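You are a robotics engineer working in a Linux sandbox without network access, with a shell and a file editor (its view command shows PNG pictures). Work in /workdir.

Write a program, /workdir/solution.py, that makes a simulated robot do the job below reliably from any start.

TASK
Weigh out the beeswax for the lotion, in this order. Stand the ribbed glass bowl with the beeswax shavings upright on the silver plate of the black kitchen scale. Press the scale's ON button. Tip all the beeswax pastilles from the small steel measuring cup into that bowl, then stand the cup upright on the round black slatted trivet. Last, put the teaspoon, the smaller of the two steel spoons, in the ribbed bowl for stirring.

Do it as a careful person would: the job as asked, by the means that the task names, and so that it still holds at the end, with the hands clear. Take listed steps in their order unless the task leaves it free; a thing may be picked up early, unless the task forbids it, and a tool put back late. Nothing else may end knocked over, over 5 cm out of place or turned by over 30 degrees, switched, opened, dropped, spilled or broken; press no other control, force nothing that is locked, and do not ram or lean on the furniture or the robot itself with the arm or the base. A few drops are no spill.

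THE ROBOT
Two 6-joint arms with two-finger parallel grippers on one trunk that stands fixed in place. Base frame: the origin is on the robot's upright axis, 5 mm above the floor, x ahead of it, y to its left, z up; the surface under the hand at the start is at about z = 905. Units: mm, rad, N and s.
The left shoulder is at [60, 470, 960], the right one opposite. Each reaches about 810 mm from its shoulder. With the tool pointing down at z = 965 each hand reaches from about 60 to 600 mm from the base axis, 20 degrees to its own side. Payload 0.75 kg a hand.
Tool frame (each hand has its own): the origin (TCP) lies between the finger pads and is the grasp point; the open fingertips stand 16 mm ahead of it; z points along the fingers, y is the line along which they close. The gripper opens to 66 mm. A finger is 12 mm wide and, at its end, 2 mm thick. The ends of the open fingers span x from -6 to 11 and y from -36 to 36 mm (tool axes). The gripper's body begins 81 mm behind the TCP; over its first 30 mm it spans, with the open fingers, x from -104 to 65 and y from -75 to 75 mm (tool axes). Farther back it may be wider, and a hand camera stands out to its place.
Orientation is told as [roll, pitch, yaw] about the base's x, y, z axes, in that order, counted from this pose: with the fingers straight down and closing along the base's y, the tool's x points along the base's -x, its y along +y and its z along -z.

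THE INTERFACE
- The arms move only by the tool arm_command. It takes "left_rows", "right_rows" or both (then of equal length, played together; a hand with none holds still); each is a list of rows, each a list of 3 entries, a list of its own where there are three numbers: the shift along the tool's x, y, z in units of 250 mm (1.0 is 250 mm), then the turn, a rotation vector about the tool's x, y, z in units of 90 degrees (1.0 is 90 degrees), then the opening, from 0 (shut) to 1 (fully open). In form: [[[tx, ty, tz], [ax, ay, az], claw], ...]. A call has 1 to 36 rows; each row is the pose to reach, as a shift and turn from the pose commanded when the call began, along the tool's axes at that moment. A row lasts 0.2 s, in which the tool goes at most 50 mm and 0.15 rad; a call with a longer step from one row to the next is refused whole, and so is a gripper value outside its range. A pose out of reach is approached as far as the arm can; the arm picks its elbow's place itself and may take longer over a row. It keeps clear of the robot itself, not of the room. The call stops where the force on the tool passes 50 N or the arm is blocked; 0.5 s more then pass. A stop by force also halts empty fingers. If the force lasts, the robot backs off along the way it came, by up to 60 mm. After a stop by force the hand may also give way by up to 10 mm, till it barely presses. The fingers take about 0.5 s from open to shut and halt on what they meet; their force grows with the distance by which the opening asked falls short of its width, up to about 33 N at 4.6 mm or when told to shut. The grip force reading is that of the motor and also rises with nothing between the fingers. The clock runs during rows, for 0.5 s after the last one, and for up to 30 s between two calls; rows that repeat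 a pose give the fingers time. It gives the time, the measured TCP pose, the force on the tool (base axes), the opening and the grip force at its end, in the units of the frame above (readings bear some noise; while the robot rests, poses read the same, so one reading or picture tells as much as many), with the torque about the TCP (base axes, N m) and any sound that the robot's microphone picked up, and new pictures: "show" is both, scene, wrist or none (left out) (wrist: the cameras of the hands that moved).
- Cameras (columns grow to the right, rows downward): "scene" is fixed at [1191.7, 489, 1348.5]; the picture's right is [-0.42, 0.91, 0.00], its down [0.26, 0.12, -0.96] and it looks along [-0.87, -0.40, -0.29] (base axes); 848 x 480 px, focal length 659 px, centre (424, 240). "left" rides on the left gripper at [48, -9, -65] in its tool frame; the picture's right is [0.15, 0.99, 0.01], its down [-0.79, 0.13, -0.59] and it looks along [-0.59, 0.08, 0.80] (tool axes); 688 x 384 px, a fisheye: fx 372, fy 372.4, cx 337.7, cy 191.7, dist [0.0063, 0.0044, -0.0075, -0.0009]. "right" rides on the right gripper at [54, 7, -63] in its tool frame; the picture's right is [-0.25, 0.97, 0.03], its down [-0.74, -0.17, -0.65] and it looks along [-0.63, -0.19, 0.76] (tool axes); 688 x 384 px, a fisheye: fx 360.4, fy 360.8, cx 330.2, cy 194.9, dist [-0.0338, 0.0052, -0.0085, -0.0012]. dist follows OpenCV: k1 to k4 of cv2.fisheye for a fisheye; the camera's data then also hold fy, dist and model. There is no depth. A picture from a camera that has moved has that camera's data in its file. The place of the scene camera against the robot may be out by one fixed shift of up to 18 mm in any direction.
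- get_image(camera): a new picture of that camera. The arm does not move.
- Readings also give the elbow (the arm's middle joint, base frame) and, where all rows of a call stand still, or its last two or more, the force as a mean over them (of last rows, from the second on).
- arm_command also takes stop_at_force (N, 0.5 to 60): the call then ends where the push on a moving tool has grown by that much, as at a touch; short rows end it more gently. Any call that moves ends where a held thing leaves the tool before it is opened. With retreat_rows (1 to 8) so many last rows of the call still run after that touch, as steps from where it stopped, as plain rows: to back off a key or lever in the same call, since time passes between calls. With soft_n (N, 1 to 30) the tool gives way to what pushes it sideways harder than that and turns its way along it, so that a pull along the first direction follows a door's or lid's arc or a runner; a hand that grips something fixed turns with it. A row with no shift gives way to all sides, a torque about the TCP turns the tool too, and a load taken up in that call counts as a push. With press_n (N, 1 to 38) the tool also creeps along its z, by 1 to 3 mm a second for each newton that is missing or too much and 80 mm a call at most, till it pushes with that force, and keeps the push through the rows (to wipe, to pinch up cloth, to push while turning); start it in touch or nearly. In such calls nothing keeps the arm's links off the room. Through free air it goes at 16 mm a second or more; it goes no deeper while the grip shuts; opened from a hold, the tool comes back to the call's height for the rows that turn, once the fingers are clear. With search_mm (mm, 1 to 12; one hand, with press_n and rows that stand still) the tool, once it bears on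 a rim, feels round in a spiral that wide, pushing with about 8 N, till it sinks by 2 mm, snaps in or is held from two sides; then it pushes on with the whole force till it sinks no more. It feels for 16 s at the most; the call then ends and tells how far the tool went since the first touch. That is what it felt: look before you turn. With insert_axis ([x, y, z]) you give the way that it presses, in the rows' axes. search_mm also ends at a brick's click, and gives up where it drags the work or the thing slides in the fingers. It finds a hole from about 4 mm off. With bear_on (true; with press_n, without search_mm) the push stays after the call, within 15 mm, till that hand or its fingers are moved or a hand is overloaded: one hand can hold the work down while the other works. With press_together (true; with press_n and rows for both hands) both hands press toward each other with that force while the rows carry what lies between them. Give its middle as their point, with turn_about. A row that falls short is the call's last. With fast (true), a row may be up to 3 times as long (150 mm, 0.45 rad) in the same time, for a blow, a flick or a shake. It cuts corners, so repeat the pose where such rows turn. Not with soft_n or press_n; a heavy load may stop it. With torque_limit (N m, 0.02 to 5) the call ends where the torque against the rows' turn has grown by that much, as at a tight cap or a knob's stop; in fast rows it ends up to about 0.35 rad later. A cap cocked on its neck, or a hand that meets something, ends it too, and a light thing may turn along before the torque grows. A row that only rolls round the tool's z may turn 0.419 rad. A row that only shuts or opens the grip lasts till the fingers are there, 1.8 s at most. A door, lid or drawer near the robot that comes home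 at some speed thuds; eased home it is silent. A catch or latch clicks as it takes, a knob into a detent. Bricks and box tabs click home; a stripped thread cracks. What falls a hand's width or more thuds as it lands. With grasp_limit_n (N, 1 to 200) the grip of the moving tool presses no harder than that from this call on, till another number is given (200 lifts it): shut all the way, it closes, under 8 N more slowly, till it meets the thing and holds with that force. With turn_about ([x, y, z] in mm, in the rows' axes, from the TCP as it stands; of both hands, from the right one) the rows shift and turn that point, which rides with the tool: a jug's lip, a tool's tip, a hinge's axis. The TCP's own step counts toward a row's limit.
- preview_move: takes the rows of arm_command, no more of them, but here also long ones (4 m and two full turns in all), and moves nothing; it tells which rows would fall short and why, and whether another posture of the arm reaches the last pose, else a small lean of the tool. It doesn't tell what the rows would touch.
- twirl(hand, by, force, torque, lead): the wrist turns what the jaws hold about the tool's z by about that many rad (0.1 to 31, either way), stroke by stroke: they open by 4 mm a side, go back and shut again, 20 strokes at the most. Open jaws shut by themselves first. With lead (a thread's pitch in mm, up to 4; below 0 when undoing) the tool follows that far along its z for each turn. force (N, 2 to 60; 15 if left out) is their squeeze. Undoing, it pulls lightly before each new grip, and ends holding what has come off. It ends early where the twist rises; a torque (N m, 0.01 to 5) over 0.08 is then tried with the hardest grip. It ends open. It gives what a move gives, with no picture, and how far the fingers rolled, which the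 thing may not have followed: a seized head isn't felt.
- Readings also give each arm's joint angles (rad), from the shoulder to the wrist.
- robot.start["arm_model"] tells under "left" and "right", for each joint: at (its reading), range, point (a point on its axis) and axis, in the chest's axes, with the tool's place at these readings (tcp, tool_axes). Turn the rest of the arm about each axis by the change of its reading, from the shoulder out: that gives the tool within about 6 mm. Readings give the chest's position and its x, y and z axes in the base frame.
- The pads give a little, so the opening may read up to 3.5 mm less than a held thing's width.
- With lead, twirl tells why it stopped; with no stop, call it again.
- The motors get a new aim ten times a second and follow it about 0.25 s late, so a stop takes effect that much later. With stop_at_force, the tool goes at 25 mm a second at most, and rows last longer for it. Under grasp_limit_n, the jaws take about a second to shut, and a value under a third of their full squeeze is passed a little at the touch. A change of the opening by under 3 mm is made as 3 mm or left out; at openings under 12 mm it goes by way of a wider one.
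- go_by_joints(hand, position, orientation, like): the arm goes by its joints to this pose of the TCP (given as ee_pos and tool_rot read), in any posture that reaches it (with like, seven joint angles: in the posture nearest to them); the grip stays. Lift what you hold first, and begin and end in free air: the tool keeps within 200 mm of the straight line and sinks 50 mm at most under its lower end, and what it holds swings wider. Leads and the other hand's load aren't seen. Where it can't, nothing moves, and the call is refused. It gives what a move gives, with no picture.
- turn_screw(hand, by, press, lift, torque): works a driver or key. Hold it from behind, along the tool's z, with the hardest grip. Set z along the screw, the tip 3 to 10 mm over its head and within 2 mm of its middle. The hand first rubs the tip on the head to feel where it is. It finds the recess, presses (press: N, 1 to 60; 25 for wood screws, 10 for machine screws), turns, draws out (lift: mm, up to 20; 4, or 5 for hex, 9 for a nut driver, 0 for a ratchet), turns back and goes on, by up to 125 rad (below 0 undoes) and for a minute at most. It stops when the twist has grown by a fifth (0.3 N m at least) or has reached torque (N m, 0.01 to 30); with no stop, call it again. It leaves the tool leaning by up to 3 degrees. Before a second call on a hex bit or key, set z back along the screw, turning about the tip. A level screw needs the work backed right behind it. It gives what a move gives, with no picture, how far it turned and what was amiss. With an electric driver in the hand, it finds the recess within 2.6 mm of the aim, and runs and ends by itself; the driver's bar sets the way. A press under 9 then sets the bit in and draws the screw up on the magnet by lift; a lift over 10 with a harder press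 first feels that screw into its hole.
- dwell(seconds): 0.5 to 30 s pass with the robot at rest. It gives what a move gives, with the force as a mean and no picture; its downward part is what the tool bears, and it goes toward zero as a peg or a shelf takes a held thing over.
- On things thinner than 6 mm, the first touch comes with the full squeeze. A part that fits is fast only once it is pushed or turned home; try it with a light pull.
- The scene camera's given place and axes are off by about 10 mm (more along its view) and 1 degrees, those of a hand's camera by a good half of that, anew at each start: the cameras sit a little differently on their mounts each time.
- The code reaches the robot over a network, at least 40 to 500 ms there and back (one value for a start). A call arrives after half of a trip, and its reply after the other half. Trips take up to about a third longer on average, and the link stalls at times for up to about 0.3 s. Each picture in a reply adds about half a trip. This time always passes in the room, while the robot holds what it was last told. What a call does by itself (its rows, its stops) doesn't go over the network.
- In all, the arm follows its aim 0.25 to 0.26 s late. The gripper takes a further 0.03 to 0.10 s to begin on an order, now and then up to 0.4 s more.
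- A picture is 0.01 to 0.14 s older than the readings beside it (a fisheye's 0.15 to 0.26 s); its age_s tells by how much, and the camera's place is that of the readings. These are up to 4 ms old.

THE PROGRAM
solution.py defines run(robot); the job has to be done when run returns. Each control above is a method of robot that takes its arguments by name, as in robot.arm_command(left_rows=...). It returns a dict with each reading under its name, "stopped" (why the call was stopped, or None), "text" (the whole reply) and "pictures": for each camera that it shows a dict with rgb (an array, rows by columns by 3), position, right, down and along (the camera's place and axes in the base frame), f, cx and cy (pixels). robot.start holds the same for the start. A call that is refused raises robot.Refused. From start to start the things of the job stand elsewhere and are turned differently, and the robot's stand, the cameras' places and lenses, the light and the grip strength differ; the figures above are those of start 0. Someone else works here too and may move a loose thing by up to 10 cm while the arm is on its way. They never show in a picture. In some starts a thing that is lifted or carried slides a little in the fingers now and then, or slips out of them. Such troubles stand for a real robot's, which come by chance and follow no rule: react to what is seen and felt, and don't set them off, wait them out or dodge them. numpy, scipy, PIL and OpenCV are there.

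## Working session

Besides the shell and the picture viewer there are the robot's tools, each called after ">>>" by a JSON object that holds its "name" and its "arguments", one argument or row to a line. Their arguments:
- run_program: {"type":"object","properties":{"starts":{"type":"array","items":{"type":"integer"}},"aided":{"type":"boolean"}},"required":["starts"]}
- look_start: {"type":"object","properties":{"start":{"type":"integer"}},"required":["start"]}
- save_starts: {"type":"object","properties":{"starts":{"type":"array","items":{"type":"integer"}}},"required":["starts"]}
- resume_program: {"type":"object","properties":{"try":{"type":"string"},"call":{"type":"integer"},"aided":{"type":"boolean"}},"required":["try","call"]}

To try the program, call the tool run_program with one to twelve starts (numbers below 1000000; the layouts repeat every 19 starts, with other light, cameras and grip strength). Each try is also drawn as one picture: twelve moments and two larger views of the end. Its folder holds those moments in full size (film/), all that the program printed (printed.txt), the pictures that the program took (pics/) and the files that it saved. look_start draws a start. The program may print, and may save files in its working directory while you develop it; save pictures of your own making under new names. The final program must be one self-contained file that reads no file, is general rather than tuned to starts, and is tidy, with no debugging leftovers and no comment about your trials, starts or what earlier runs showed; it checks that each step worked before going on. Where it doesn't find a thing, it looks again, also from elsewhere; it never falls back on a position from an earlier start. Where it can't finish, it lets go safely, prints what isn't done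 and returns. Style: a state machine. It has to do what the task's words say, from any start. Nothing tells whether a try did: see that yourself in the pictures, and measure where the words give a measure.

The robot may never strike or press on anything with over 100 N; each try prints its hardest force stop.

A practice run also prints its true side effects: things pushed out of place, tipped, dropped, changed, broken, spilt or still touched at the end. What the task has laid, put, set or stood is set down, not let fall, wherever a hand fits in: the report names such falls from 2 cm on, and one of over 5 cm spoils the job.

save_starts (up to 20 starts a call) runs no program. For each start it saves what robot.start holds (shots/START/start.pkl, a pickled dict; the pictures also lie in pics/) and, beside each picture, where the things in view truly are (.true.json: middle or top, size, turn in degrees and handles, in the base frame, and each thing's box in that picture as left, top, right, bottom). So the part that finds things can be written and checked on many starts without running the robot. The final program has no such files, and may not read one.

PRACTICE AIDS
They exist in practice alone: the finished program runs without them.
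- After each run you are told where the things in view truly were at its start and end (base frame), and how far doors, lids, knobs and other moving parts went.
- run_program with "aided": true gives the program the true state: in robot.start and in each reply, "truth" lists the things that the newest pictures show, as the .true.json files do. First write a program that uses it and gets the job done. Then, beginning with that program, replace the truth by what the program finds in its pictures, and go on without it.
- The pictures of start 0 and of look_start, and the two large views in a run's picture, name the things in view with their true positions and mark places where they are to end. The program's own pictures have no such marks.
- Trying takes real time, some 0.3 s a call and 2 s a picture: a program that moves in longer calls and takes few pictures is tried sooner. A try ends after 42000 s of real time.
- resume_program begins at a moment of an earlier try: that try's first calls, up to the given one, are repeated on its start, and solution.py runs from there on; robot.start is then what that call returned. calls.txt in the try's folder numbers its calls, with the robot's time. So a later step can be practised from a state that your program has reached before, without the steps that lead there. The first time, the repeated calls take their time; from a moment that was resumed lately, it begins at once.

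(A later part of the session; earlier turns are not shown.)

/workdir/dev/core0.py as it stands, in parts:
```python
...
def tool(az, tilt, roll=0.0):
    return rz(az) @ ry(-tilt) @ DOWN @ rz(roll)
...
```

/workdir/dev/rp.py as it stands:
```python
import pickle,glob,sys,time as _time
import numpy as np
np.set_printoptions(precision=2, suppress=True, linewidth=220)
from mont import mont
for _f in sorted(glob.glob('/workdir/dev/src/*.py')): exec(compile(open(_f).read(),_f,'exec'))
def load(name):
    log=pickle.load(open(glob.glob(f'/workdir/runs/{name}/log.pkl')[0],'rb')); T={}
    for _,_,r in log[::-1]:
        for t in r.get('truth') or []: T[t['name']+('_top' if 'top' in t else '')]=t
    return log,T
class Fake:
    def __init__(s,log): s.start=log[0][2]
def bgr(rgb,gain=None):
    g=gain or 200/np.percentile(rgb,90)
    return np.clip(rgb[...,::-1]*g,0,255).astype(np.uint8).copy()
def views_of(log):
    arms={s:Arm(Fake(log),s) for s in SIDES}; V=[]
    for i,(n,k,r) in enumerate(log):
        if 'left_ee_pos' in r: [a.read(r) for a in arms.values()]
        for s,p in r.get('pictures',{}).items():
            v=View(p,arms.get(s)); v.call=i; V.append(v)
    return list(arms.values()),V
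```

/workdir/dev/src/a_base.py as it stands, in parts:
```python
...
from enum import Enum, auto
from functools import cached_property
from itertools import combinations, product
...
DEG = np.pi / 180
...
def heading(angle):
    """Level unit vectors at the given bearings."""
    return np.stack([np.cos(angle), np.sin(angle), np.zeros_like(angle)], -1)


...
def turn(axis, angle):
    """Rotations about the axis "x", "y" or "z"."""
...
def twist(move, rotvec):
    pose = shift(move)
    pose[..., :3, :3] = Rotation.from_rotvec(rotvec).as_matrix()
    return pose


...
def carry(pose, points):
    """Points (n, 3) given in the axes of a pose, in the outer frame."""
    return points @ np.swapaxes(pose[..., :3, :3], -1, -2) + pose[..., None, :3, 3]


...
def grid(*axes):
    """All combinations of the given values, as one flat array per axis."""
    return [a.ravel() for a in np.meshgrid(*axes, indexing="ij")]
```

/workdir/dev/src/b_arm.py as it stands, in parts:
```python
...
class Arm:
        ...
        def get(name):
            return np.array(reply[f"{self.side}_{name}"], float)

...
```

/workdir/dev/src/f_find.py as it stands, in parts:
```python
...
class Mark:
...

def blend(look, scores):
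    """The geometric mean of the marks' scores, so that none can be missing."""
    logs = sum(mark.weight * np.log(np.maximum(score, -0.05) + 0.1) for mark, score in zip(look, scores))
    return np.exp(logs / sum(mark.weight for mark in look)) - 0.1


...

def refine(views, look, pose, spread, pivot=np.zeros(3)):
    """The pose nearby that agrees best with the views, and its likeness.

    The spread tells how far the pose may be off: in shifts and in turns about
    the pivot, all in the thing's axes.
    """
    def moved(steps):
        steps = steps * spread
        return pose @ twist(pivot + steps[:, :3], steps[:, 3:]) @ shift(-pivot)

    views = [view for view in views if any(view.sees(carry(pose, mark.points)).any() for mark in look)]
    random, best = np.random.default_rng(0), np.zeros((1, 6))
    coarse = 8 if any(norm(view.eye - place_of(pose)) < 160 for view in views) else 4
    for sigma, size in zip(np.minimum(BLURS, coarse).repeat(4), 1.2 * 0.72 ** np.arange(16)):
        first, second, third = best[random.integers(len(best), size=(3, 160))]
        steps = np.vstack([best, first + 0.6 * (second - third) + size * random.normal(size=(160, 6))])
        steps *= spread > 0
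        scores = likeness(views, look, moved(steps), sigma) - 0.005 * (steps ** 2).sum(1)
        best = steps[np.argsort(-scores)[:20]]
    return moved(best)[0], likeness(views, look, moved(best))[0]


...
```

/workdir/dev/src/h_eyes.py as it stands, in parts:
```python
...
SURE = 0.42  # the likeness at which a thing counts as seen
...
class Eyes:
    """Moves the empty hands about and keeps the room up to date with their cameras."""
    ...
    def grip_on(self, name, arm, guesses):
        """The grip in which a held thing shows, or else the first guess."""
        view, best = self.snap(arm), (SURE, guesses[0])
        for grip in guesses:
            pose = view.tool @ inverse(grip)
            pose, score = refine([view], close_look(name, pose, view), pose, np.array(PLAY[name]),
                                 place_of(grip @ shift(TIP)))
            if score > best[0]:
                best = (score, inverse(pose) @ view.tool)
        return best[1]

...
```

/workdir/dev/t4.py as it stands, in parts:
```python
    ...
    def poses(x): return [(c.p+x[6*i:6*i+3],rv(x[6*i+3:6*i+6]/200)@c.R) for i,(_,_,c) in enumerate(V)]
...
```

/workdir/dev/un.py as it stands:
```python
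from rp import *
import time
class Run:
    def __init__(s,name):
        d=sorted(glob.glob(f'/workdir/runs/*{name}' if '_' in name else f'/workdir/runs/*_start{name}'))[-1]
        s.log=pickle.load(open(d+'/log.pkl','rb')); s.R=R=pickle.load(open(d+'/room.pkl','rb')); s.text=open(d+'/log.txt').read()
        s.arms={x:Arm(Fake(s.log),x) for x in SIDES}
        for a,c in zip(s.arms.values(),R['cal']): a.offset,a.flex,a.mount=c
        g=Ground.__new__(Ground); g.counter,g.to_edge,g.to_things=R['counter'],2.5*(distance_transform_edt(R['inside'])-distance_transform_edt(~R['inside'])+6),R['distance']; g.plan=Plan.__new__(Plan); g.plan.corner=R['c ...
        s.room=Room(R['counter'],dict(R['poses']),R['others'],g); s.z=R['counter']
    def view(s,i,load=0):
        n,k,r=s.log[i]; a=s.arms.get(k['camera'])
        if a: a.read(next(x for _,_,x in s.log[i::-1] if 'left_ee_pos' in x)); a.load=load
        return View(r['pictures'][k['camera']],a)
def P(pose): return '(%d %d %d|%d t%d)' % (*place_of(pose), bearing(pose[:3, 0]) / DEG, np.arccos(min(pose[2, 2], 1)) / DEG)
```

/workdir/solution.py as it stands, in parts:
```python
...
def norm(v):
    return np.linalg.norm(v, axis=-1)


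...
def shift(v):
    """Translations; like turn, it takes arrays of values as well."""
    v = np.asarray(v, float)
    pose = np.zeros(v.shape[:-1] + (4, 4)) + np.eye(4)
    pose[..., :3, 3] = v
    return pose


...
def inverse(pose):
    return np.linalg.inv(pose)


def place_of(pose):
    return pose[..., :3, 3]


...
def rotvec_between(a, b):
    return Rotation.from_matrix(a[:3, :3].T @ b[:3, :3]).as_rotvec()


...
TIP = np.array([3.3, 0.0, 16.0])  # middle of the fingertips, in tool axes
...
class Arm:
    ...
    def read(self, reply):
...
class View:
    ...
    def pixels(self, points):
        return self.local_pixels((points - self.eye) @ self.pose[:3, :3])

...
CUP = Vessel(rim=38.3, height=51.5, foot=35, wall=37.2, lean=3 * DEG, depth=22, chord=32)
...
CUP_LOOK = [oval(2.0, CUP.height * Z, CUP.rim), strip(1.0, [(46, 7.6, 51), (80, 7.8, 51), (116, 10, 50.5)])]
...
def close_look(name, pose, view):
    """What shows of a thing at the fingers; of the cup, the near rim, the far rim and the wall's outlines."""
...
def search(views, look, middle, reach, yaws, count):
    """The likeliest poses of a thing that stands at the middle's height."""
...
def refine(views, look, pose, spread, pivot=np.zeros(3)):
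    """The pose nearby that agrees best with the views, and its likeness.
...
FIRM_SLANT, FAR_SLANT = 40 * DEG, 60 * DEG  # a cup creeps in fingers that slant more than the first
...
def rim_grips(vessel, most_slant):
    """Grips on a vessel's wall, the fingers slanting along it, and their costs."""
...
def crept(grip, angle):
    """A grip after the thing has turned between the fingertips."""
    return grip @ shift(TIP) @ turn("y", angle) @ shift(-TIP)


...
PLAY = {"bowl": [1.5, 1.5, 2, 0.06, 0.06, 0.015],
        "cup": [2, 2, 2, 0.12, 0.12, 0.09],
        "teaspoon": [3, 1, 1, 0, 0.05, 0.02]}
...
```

```bash
cd /workdir && cmp solution.py dev/final_v2.py; cat dev/r23.py; echo; grep -l "MOVED" runs/*/log.txt | tr '\n' ' '; echo; for f in runs/0[23]*/log.txt; do python - "$f" <<'EOF'
import sys,re
L=[l for l in open(sys.argv[1]) if 'MOVED' not in l]
sl=None;held=[]
for l in L:
    m=re.search(r'grasp cup (\w+) slant (\d+)',l)
    if m: sl=m.group(1)[0]+m.group(2); held=[]
    m=re.search(r'^(\d+) +held cup gap (\S+) .*turned (\[.*\])',l)
    if m: held.append(m.group(2)+re.sub(r'[ .]+',' ',m.group(3))); n=m.group(1)
    if 'POUR ->' in l: print(sys.argv[1][5:-8].replace('_start',':'),sl,n,*held[:2])
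    if 'cup_is_empty () False' in l: print('   NOT EMPTY')
EOF
done
```

```text
from un import *
r=Run('030_start3002'); room=r.room; arms=list(r.arms.values()); n='teaspoon'
room.poses['bowl']=shift([454,41,927]); room.poses['cup']=shift([375,242,925])@turn('z',130*DEG); room.poses[n]=shift([365,-96,907.4])@turn('z',9.5*DEG)
arm,grip,c=choose_grip(arms,room,n,'bowl'); t=room.poses[n]@grip; print(arm.side,c,t[:3,2],arm.solve(t),grip@shift(TIP))
g2=Eyes.grip_on(type('E',(),{'snap':lambda s,a:r.view(268)})(),n,arm,(grip,grip)); print(g2@shift(TIP))
for g in (grip,g2):
    p,c=spoon_options(arm,room,g); T=p@g
    for k in np.argsort(c)[:3]: print(k,c[k],room.clearance(carry(T[k],GRIPPER),[n]),arm.solve(T[k]),strain(arm,T[k]),strain(arm,lifted(arm,T[k],65)))

runs/015_start19/log.txt runs/015_start21/log.txt runs/015_start22/log.txt runs/015_start23/log.txt runs/015_start24/log.txt runs/015_start25/log.txt runs/015_start26/log.txt runs/015_start28/log.txt runs/033_start2016/log.txt runs/033_start4013/log.txt 
020:20 l35 218 3.9[4 2 0 ] 3.8[ 4 2 -10 ]
020:21 l35 246 3.2[-7 2 -6 ] 3.1[-8 3 -6 ]
020:23 l40 171 6.4[ 2 3 -11 ] 6.2[-5 -4 -1 ]
020:24 r35 212 4.6[ 0 3 -2 ] 4.6[-2 4 -3 ]
   NOT EMPTY
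020:24 r35 284 3.0[0 0 0 ] 3.0[ 8 2 -6 ]
   NOT EMPTY
020:24 r35 351 2.9[0 0 0 ] 2.7[ 6 -1 -7 ]
   NOT EMPTY
020:24 r35 417 3.6[11 13 2 ] 3.6[ 9 14 4 ]
020:25 l30 210 3.4[ 3 0 -3 ] 3.4[ 5 1 -10 ]
020:27 r35 172 4.5[-0 -0 9 ] 4.5[-0 -1 9 ]
020:34 r35 181 5.4[1 1 4 ] 5.1[-1 -6 9 ]
021:23 l40 173 6.4[-3 -5 -9 ] 3.8[ 4 20 2 ]
021:24 r35 215 3.4[ 9 17 4 ] 3.4[ 7 19 4 ]
021:27 r35 180 4.5[ 0 -0 1 ] 3.8[ 4 -6 1 ]
021:28 l35 215 4.6[-1 -2 2 ] 4.6[ 2 -3 6 ]
021:30 l35 171 3.3[-9 6 1 ] 3.3[-10 6 3 ]
021:31 l35 181 3.4[ 3 5 -8 ] 3.4[ 6 5 -5 ]
021:32 l20 177 3.8[1 3 1 ] 3.2[-6 3 -2 ]
022:23 l40 172 6.4[-3 -4 -3 ] 5.2[ 1 11 -3 ]
022:33 l35 218 5.6[ 2 2 -7 ] 5.6[ 1 1 -9 ]
022:38 l35 214 5.3[ 8 -2 1 ] 5.3[ 9 -1 2 ]
022:39 l35 211 5.3[ 2 3 -2 ] 5.3[ 2 1 -7 ]
022:40 l35 250 5.2[-4 3 11 ] 5.2[-2 2 7 ]
022:41 l35 206 4.8[ 6 -3 -7 ] 4.6[ 6 -3 -4 ]
022:43 r35 214 4.2[ 3 0 -2 ] 4.0[ 4 4 -5 ]
023:44 l35 208 4.8[ 1 1 -2 ] 4.8[-1 -0 -7 ]
023:45 l35 172 4.1[ 1 -6 2 ] 3.2[ -0 -12 -3 ]
023:46 r35 173 4.0[ 5 -0 6 ] 4.0[ 5 -0 4 ]
023:47 l35 222 4.6[-1 -1 5 ] 3.2[ 5 -10 0 ]
023:48 l35 186 5.6[ 1 -1 2 ] 5.6[ 1 -1 1 ]
023:49 l35 223 3.5[-8 4 -5 ] 3.5[-10 4 -5 ]
023:50 l35 180 4.2[ 0 1 -4 ] 4.2[ 0 1 -5 ]
024:42 l40 171 5.7[-1 -2 -6 ] 5.7[ 0 3 -7 ]
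024:51 l20 179 3.1[-0 2 1 ] 3.1[-1 1 5 ]
024:52 l35 208 3.5[ 5 13 4 ] 3.5[ 4 13 2 ]
024:53 r35 175 4.2[-4 0 1 ] 4.2[-4 2 0 ]
024:54 r35 179 4.6[ 1 -3 3 ] 4.6[-2 -0 5 ]
024:55 r20 176 2.7[ 4 -1 5 ] 2.5[2 2 2 ]
025:1001 l20 174 3.7[-2 -1 -1 ] 3.7[-0 -1 2 ]
025:123 l35 215 4.1[6 0 1 ] 3.8[ 5 -0 -1 ]
025:50000 l35 169 5.4[ 8 -3 1 ] 5.4[ 8 -2 -6 ]
025:76 l35 213 5.2[-1 2 7 ] 5.2[-2 3 6 ]
025:777 r20 168 3.6[ 1 1 -1 ] 3.6[2 1 1 ]
025:999999 l35 184 5.4[-0 2 9 ] 5.4[-0 3 6 ]
026:56 l35 215 5.0[-6 -3 2 ] 3.4[-11 -5 6 ]
026:58 l35 219 4.4[ 1 -1 -5 ] 4.4[ 2 1 -8 ]
026:65 r35 210 3.5[ 3 -1 -1 ] 3.3[ 5 -1 0 ]
026:66 l40 209 5.6[-0 -2 6 ] 5.6[ 3 -1 10 ]
026:71 l35 206 5.7[4 4 7 ] 5.7[2 5 9 ]
026:75 l35 211 3.3[-3 4 1 ] 3.3[-6 5 7 ]
026:95 l35 212 4.2[-4 -1 -0 ] 4.2[-4 -1 -3 ]
030:2016 l35 254 5.6[ 0 -1 5 ] 5.6[-4 1 5 ]
030:2035 l35 245 5.3[-2 1 2 ] 5.3[-2 1 3 ]
030:2054 l35 243 5.4[-1 1 2 ] 4.8[-5 5 1 ]
030:3001 l35 206 5.2[-2 -0 2 ] 4.9[-2 5 -1 ]
030:3002 l35 214 5.3[1 2 6 ] 5.0[-2 2 7 ]
030:3003 l35 213 5.4[ -5 -10 7 ] 5.4[ -5 -10 15 ]
030:3004 l35 251 5.1[-2 1 6 ] 5.1[-2 1 7 ]
033:2016 l35 253 5.3[-4 -0 5 ] 5.3[-2 -0 9 ]
033:4013 l40 168 6.2[-7 -8 4 ] 6.1[ -7 -11 7 ]
   NOT EMPTY
033:4013 l20 237 3.5[1 1 3 ] 3.5[ 1 -0 1 ]
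```

```bash
cd /workdir/dev && cat un.py && cat > s1.py <<'EOF'
from un import *
import re
def true_cup(t):
    # pose from box centre, handle point, tilt and z-extent
    c=np.array(t['centre']); h=np.array(t['handles'][0]); best=None
    corners=np.transpose(grid([-39,126],[-39,39],[0,52]))
    def res(v):
        p=turn('z',t['yaw']*DEG)@twist(np.zeros(3),v[3:]); p[:3,3]=v[:3]
        z=carry(p,corners)[:,2]
        return np.r_[carry(p,np.array([[43.5,0,26]]))[0]-c, carry(p,np.array([HP]))[0]-h, np.arccos(p[2,2])/DEG-t.get('tilt',0), z.min()-t['foot_top_z'][0], z.max()-t['foot_top_z'][1]]
    out=[]
    for s in (-.1,.1):
        f=least_squares(res,np.r_[c-43*heading(t['yaw']*DEG)-26*Z,s,0,0]); p=turn('z',t['yaw']*DEG)@twist(np.zeros(3),f.x[3:]); p[:3,3]=f.x[:3]; out.append((f.cost,p))
    return sorted(out,key=lambda o:o[0])
if __name__=='__main__':
    log,T=load('033_start4013')
    for i in (0,150,158,159,160,161,162,163,165,167,168,177,179,184):
        for t in log[i][2].get('truth') or []:
            if t['name']=='measuring cup': print(i,log[i][0],log[i][2].get('left_finger_gap'),{k:v for k,v in t.items() if k not in('name','size','box')})
EOF
python s1.py
```

```text
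from rp import *
import time
class Run:
    def __init__(s,name):
        d=sorted(glob.glob(f'/workdir/runs/*{name}' if '_' in name else f'/workdir/runs/*_start{name}'))[-1]
        s.log=pickle.load(open(d+'/log.pkl','rb')); s.R=R=pickle.load(open(d+'/room.pkl','rb')); s.text=open(d+'/log.txt').read()
        s.arms={x:Arm(Fake(s.log),x) for x in SIDES}
        for a,c in zip(s.arms.values(),R['cal']): a.offset,a.flex,a.mount=c
        g=Ground.__new__(Ground); g.counter,g.to_edge,g.to_things=R['counter'],2.5*(distance_transform_edt(R['inside'])-distance_transform_edt(~R['inside'])+6),R['distance']; g.plan=Plan.__new__(Plan); g.plan.corner=R['corner']
        s.room=Room(R['counter'],dict(R['poses']),R['others'],g); s.z=R['counter']
    def view(s,i,load=0):
        n,k,r=s.log[i]; a=s.arms.get(k['camera'])
        if a: a.read(next(x for _,_,x in s.log[i::-1] if 'left_ee_pos' in x)); a.load=load
        return View(r['pictures'][k['camera']],a)
def P(pose): return '(%d %d %d|%d t%d)' % (*place_of(pose), bearing(pose[:3, 0]) / DEG, np.arccos(min(pose[2, 2], 1)) / DEG)
0 start 66.0 {'centre': [670.0, 235.0, 946.0], 'yaw': -172.0, 'tilt': 0, 'foot_top_z': [920.0, 972.0], 'handles': [[622.0, 228.0, 970.0]]}
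150 arm_command 29.8 {'centre': [670.0, 235.0, 946.0], 'yaw': -172.0, 'tilt': 0, 'foot_top_z': [920.0, 972.0], 'handles': [[622.0, 228.0, 970.0]]}
158 arm_command 11.8 {'centre': [668.0, 236.0, 946.0], 'yaw': -173.0, 'tilt': 2, 'foot_top_z': [917.0, 975.0], 'handles': [[618.0, 231.0, 968.0]]}
159 arm_command 6.2 {'centre': [665.0, 236.0, 947.0], 'yaw': -176.0, 'tilt': 6, 'foot_top_z': [913.0, 980.0], 'handles': [[616.0, 235.0, 968.0]]}
160 arm_command 6.2 {'centre': [662.0, 238.0, 966.0], 'yaw': -176.0, 'tilt': 6, 'foot_top_z': [932.0, 1000.0], 'handles': [[612.0, 236.0, 987.0]]}
161 arm_command 6.2 {'centre': [662.0, 238.0, 967.0], 'yaw': -176.0, 'tilt': 6, 'foot_top_z': [933.0, 1001.0], 'handles': [[612.0, 236.0, 988.0]]}
162 get_image None {'centre': [662.0, 238.0, 967.0], 'yaw': -176.0, 'tilt': 6, 'foot_top_z': [933.0, 1001.0], 'handles': [[612.0, 236.0, 988.0]]}
163 arm_command 6.1 {'centre': [608.0, 258.0, 1081.0], 'yaw': -176.0, 'tilt': 5, 'foot_top_z': [1048.0, 1114.0], 'handles': [[558.0, 256.0, 1103.0]]}
165 arm_command 6.2 {'centre': [315.0, 470.0, 1080.0], 'yaw': 136.0, 'tilt': 17, 'foot_top_z': [1029.0, 1131.0], 'handles': [[280.0, 510.0, 1092.0]]}
167 arm_command 6.1 {'centre': [314.0, 470.0, 1070.0], 'yaw': 136.0, 'tilt': 18, 'foot_top_z': [1019.0, 1121.0], 'handles': [[280.0, 510.0, 1082.0]]}
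168 get_image None {'centre': [314.0, 470.0, 1070.0], 'yaw': 136.0, 'tilt': 18, 'foot_top_z': [1019.0, 1121.0], 'handles': [[280.0, 510.0, 1082.0]]}
177 arm_command 6.0 {'centre': [314.0, 473.0, 1070.0], 'yaw': 133.0, 'tilt': 19, 'foot_top_z': [1016.0, 1125.0], 'handles': [[281.0, 515.0, 1079.0]]}
179 get_image None {'centre': [315.0, 473.0, 1070.0], 'yaw': 133.0, 'tilt': 20, 'foot_top_z': [1014.0, 1125.0], 'handles': [[282.0, 515.0, 1078.0]]}
184 get_image None {'centre': [425.0, 210.0, 987.0], 'yaw': 96.0, 'tilt': 15, 'foot_top_z': [938.0, 1035.0], 'handles': [[423.0, 262.0, 1000.0]]}
```

```bash
cd /workdir/dev && cat > s2.py <<'EOF'
from un import *
import re
GR=rim_grips(CUP,FAR_SLANT)[0]
def cases(name):
    r=Run(name); out=[]; pose=None; grip=None
    for l in r.text.splitlines():
        m=re.match(r'(\d+) +see cup \w+ \S+?\((-?\d+) (-?\d+) (\d+)\|(-?\d+)',l)
        if m: v=list(map(int,m.groups())); pose=shift(v[1:4])@turn('z',v[4]*DEG)
        if 'grasp cup' in l: grip=None
        m=re.match(r'(\d+) +held cup gap (\S+)',l)
        if m:
            i=int(m.group(1))
            if grip is None:
                a=r.arms[r.log[i][1]['camera']]; a.read(r.log[i-4][2]); a.load=0
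                g=inverse(pose)@a.pose
                grip=GR[np.argmin([norm(place_of(x-g))+100*norm(rotvec_between(x,g)) for x in GR])]; out.append((grip,[]))
            v=r.view(i,0.1); v.gap=float(m.group(2)); v.call=i; out[-1][1].append(v)
    return out
def draw(view,poses,label=''):
    im=bgr(view.rgb if hasattr(view,'rgb') else view.picture['rgb'])
    for pose,col in poses:
        for mk in close_look('cup',pose,view)[:3]+CUP_LOOK[1:]:
            for p in view.pixels(carry(pose,mk.points)): cv2.circle(im,(int(p[0]),int(p[1])),2,col,-1)
    cv2.putText(im,label,(4,376),0,0.55,(0,255,255),2); return im
def est(view,grip):
    pose=view.tool@inverse(grip)
    return refine([view],close_look('cup',pose,view),pose,np.array(PLAY['cup']),place_of(grip@shift(TIP)))
def turned(g0,view,pose): return (rotvec_between(inverse(g0),inverse(inverse(pose)@view.tool))/DEG).round()
if __name__=='__main__':
    ims=[]
    for n in sys.argv[1:]:
        g,V=[c for c in cases(n) if len(c[1])>2][0]; v=V[1]
        res=[est(v,crept(g,a*DEG)) for a in (-10,0,10,20)]
        for p,s in res: print(n,v.gap,round(s,3),turned(g,v,p),(rotvec_between(g,inverse(p)@v.tool)/DEG).round())
        ims+=[draw(v,[(v.tool@inverse(g),(0,255,0))],n+' planned'),draw(v,[(res[1][0],(0,0,255)),(res[2][0],(255,128,0))],n)]
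    cv2.imwrite('../view/m.png',np.vstack([np.hstack(ims[i:i+2]) for i in range(0,len(ims),2)]))
EOF
sed -n 402,428p ../solution.py; python s2.py 033_start4013 030_start3003 024_start42
```

```text
class View:
    """A picture with its camera's geometry; arm is None for the scene camera."""

    def __init__(self, picture, arm=None):
        self.arm = arm
        self.rgb = np.asarray(picture["rgb"])
        self.gray = np.log(blur(self.rgb.mean(2, np.float32), 0.7) + 10)
        self.focal = np.array([picture["f"], picture.get("fy", picture["f"])])
        self.middle = np.array([picture["cx"], picture["cy"]])
        self.dist = picture["dist"] if picture.get("model") == "fisheye" else None
        self.range = 1500 if self.dist is None else 300  # up to which it shows things well
        self.pose = camera_pose(picture)
        self.clear = np.ones(self.gray.shape, np.float32)  # 0 where nothing can be seen
        if arm:
            self.motors, self.gap = arm.motors, arm.gap
            self.torques = arm.weight_torques(arm.motors)
            self.rounding = inverse(arm.forward(arm.motors)) @ arm.reading
            self.bracket = inverse(arm.reading) @ self.pose
            self.locate()
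            self.mask_fingers()

    def locate(self):
        """Set the tool's and the camera's pose from the arm's calibration."""
        arm = self.arm
        self.tool = arm.forward(self.motors + arm.joint_error(self.torques)) @ self.rounding
        self.pose = self.tool @ self.bracket @ arm.mount

033_start4013 6.1 0.48 [-8. -9.  3.] [  7. -10.  -1.]
033_start4013 6.1 0.484 [-8. -9.  2.] [  7. -10.  -2.]
033_start4013 6.1 0.491 [-8. -9.  4.] [  7. -10.  -1.]
033_start4013 6.1 0.345 [ 4.  3. -1.] [-3.  3.  1.]
030_start3003 5.4 0.459 [ -4. -11.  -2.] [ -1. -11.  -1.]
030_start3003 5.4 0.462 [ 4. -1. -6.] [-7.  0. -3.]
030_start3003 5.4 0.474 [ 5.  1. -5.] [-6.  2. -1.]
030_start3003 5.4 0.506 [5. 3. 1.] [-3.  5.  2.]
024_start42 5.7 0.485 [-0.  1. -9.] [-5.  1. -7.]
024_start42 5.7 0.482 [ 0.  1. -6.] [-4.  1. -4.]
024_start42 5.7 0.513 [  0.   1. -11.] [-7.  1. -8.]
024_start42 5.7 0.519 [ 0.  1. -5.] [-4.  1. -4.]
```

View /workdir/view/m.png

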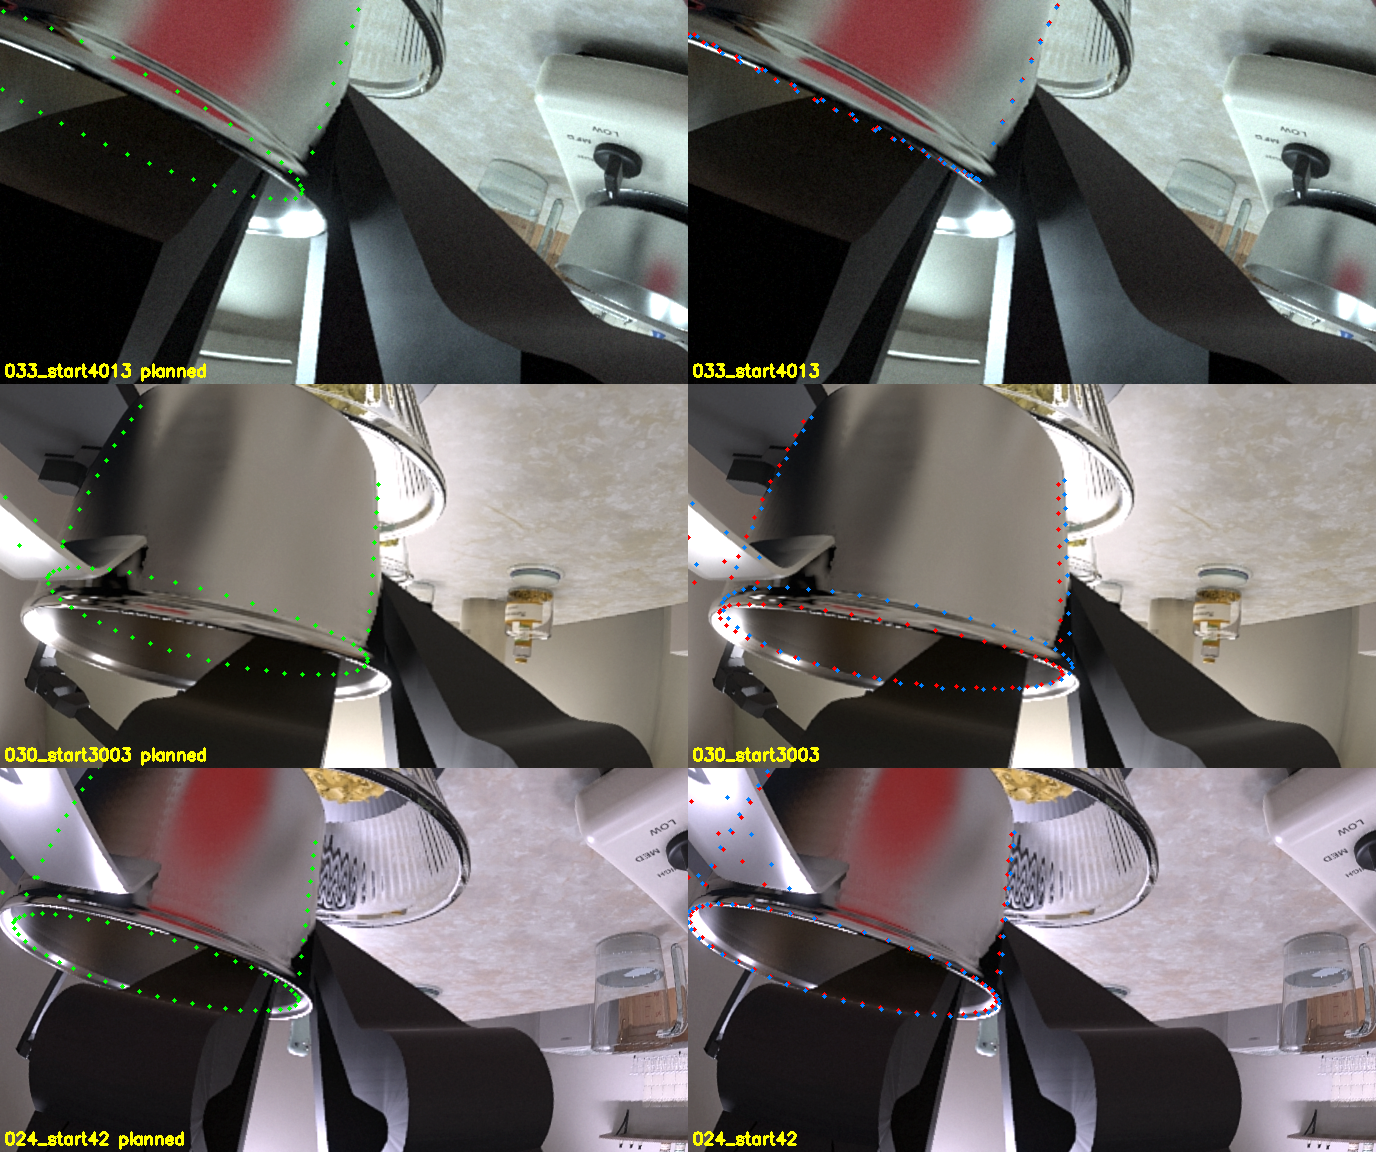

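```bash
cd /workdir/dev && nproc && cat > s3.py <<'EOF'
from s2 import *
from multiprocessing import Pool
def job(n):
    out=[]
    try: C=cases(n)
    except Exception as e: return out
    for g,V in C:
        for v in V[:2]:
            row=[]
            for a in (0,12):
                p,s=est(v,crept(g,a*DEG)); row.append((s,*(rotvec_between(g,inverse(p)@v.tool)/DEG),place_of(inverse(p)@v.pose)[2]-CUP.height))
            out.append((n,v.call,np.arccos(-g[2,2])/DEG,v.gap,row))
    return out
if __name__=='__main__':
    cv2.setNumThreads(1)
    names=[d.split('/')[-2] for d in sorted(glob.glob('/workdir/runs/0[23]*/room.pkl')) if d.split('/')[-2][:3]>='022']
    R=sum(Pool(4).map(job,names),[]); pickle.dump(R,open('fits.pkl','wb'))
    print(len(R)); y=np.array([r[4][0][2] for r in R]); print(np.histogram(y,np.arange(-16,26,2)))
    for n,c,sl,gap,row in R:
        if min(row[0][2],row[1][2])<-4 or abs(row[0][2]-row[1][2])>6: print(n[:3],n[9:],c,'%d'%sl,gap,*['%.2f y%d h%d |'%(r[0],r[2],r[4]) for r in row])
EOF
OMP_NUM_THREADS=1 timeout 560 python s3.py
```

```text
2
148
(array([ 0,  0,  2,  3,  2,  7, 10, 11, 46, 34,  8,  6,  6,  5,  3,  0,  2,  0,  2,  0]), array([-16, -14, -12, -10,  -8,  -6,  -4,  -2,   0,   2,   4,   6,   8,  10,  12,  14,  16,  18,  20,  22,  24]))
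022 23 166 40 6.4 0.45 y-4 h0 | 0.46 y-5 h0 |
022 38 208 35 5.3 0.44 y-5 h0 | 0.54 y1 h6 |
022 38 214 35 5.3 0.49 y-5 h0 | 0.47 y-4 h0 |
022 41 159 45 6.3 0.56 y-4 h0 | 0.57 y3 h5 |
022 41 165 45 6.1 0.57 y-4 h0 | 0.52 y-3 h0 |
022 43 160 50 5.0 0.45 y3 h0 | 0.53 y21 h24 |
022 43 169 50 5.0 0.48 y3 h0 | 0.52 y21 h25 |
024 52 160 55 3.2 0.45 y-9 h-29 | 0.57 y18 h15 |
024 52 166 55 3.2 0.46 y-9 h-27 | 0.61 y21 h17 |
025 123 167 50 6.7 0.51 y-3 h0 | 0.49 y3 h7 |
025 50000 160 35 5.4 0.49 y-7 h0 | 0.47 y-6 h0 |
025 50000 169 35 5.4 0.52 y-5 h0 | 0.53 y-5 h0 |
025 56 165 45 2.8 0.34 y0 h-1 | 0.55 y24 h24 |
030 3001 160 45 6.8 0.47 y-5 h0 | 0.46 y-5 h0 |
030 3001 166 45 6.8 0.50 y-6 h0 | 0.46 y-4 h0 |
030 3002 168 50 4.7 0.41 y0 h0 | 0.48 y13 h19 |
030 3003 207 35 5.4 0.47 y-10 h0 | 0.47 y0 h11 |
033 4013 162 40 6.2 0.48 y-9 h0 | 0.48 y-9 h0 |
033 4013 168 40 6.1 0.48 y-10 h0 | 0.48 y-9 h0 |
```

```bash
cd /workdir/dev && cp -r src src_bak4 && python - <<'EOF'
def sub(f,a,b):
    s=open('src/'+f).read(); assert s.count(a)==1,(f,a,s.count(a)); open('src/'+f,'w').write(s.replace(a,b))
sub('f_find.py','''def blend(look, scores):''','''def edge_on(view, poses):
    """Doubt about poses of the cup in which the near and the far rim would claim the same edge."""
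    height = ((view.eye - place_of(poses)) * poses[:, :3, 2]).sum(1) - CUP.height
    return 0.15 * np.exp(-(height / 4) ** 2)


def blend(look, scores):''')
sub('f_find.py','''def refine(views, look, pose, spread, pivot=np.zeros(3)):''','''def refine(views, look, pose, spread, pivot=np.zeros(3), doubt=None):''')
sub('f_find.py','''    the pivot, all in the thing's axes.
''','''    the pivot, all in the thing's axes. The doubt counts against certain poses.
''')
sub('f_find.py','''        best = steps[np.argsort(-scores)[:20]]''','''        if doubt:
            scores -= doubt(moved(steps))
        best = steps[np.argsort(-scores)[:20]]''')
sub('h_eyes.py','''        view, best = self.snap(arm), (SURE, guesses[0])
        for grip in guesses:''','''        view, best, doubt = self.snap(arm), (SURE, guesses[0]), None
        if name == "cup":
            guesses, doubt = (*guesses, crept(guesses[0], 12 * DEG)), partial(edge_on, view)
        for grip in guesses:''')
sub('h_eyes.py','''                                 place_of(grip @ shift(TIP)))''','''                                 place_of(grip @ shift(TIP)), doubt)''')
sub('a_base.py','import cached_property','import cached_property, partial')
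EOF
cat > s4.py <<'EOF'
from s2 import *
from multiprocessing import Pool
class E:
    def __init__(s,v): s.v=v
    def snap(s,a): return s.v
def job(n):
    out=[]
    try: C=cases(n)
    except Exception as e: return out
    for g,V in C:
        cur=g
        for v in V[:2]:
            new=Eyes.grip_on(E(v),'cup',v.arm,(cur,g)); kept=new is cur; cur=new; p=v.tool@inverse(cur)
            y=(rotvec_between(g,cur)/DEG).round(); h=place_of(inverse(p)@v.pose)[2]-CUP.height; sl=np.arccos(-g[2,2])/DEG
            lab='%s %d s%d g%.1f %s h%d %s'%(n[9:],v.call,sl,v.gap,y,h,'KEPT'*kept)
            out.append((n,v.call,sl,y,h,kept,lab,cv2.resize(draw(v,[(p,(0,255,0))],lab),(400,223),interpolation=cv2.INTER_AREA)))
    return out
if __name__=='__main__':
    cv2.setNumThreads(1)
    names=[d.split('/')[-2] for d in sorted(glob.glob('/workdir/runs/0[23]*/room.pkl')) if d.split('/')[-2][:3]>='022']
    R=sum(Pool(2).map(job,names),[]); pickle.dump(R,open('fits2.pkl','wb'))
    old={(r[0],r[1]):r[4][0] for r in pickle.load(open('fits.pkl','rb'))}
    print(len(R),np.histogram([r[3][1] for r in R],np.arange(-16,30,4))[0],'kept',sum(r[5] for r in R))
    S=[r for r in R if r[5] or r[3][1]<-4 or abs(r[3][1]-old[r[0],r[1]][2])>6]
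    for r in S: print(r[6])
    t=[r[7] for r in S][-20:]
    while len(t)%4: t.append(0*t[0])
    cv2.imwrite('../view/m.png',np.vstack([np.hstack(t[i:i+4]) for i in range(0,len(t),4)]))
EOF
OMP_NUM_THREADS=1 timeout 570 python s4.py
```

```text
148 [ 0  0  1  3 88 29  9  6  3  7  2] kept 16
23 166 s40 g6.4 [-2.  2. -3.] h7 
33 167 s55 g6.4 [0. 0. 0.] h-6 KEPT
38 165 s50 g3.8 [ 5. 18. -5.] h16 
38 170 s50 g3.8 [ 3. 22.  0.] h15 
38 208 s35 g5.3 [1. 2. 1.] h7 
38 214 s35 g5.3 [2. 1. 5.] h7 
41 159 s45 g6.3 [-8.  3. -4.] h5 
41 165 s45 g6.1 [-10.   3.  -6.] h5 
43 160 s50 g5.0 [-0. 21. -1.] h24 
43 169 s50 g5.0 [ 1. 22. -1.] h23 
44 159 s60 g6.0 [0. 0. 0.] h-17 KEPT
44 166 s60 g6.0 [0. 0. 0.] h-17 KEPT
46 220 s50 g6.0 [8. 8. 1.] h6 
46 222 s50 g6.0 [7. 8. 1.] h6 
47 168 s50 g7.6 [-2. -3.  3.] h-2 
47 174 s50 g7.6 [-7. -6. -3.] h-5 
52 160 s55 g3.2 [ 2. 21.  8.] h16 
52 166 s55 g3.2 [ 1. 21.  8.] h17 
123 167 s50 g6.7 [0. 3. 3.] h7 
50000 160 s35 g5.4 [4. 2. 5.] h9 
50000 169 s35 g5.4 [9. 3. 8.] h9 
56 165 s45 g2.8 [-4. 25. -7.] h25 
56 160 s45 g6.4 [0. 0. 0.] h0 KEPT
65 255 s50 g4.2 [0. 0. 0.] h-12 KEPT
65 257 s50 g4.2 [0. 0. 0.] h-12 KEPT
66 161 s50 g7.3 [-3.  4.  4.] h6 
66 167 s50 g7.0 [-2.  5.  3.] h7 
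71 163 s55 g5.2 [0. 0. 0.] h-3 KEPT
71 169 s55 g5.2 [0. 0. 0.] h-3 KEPT
75 162 s45 g6.6 [0. 0. 0.] h-6 KEPT
95 166 s50 g6.8 [7. 5. 1.] h7 
95 172 s50 g6.8 [11.  4.  3.] h7 
2016 209 s55 g5.9 [7. 9. 3.] h9 KEPT
3001 160 s45 g6.8 [9. 4. 3.] h12 
3001 166 s45 g6.8 [9. 4. 2.] h12 
3002 168 s50 g4.7 [ 3. 14.  2.] h18 
3003 167 s45 g6.7 [0. 0. 0.] h0 KEPT
3003 173 s45 g6.7 [0. 0. 0.] h0 KEPT
3003 207 s35 g5.4 [-3.  2.  6.] h14 
3004 204 s50 g6.7 [0. 0. 0.] h-1 KEPT
3004 210 s50 g6.4 [0. 0. 0.] h-1 KEPT
4013 162 s40 g6.2 [0. 0. 0.] h8 KEPT
4013 168 s40 g6.1 [0. 0. 0.] h8 KEPT
```

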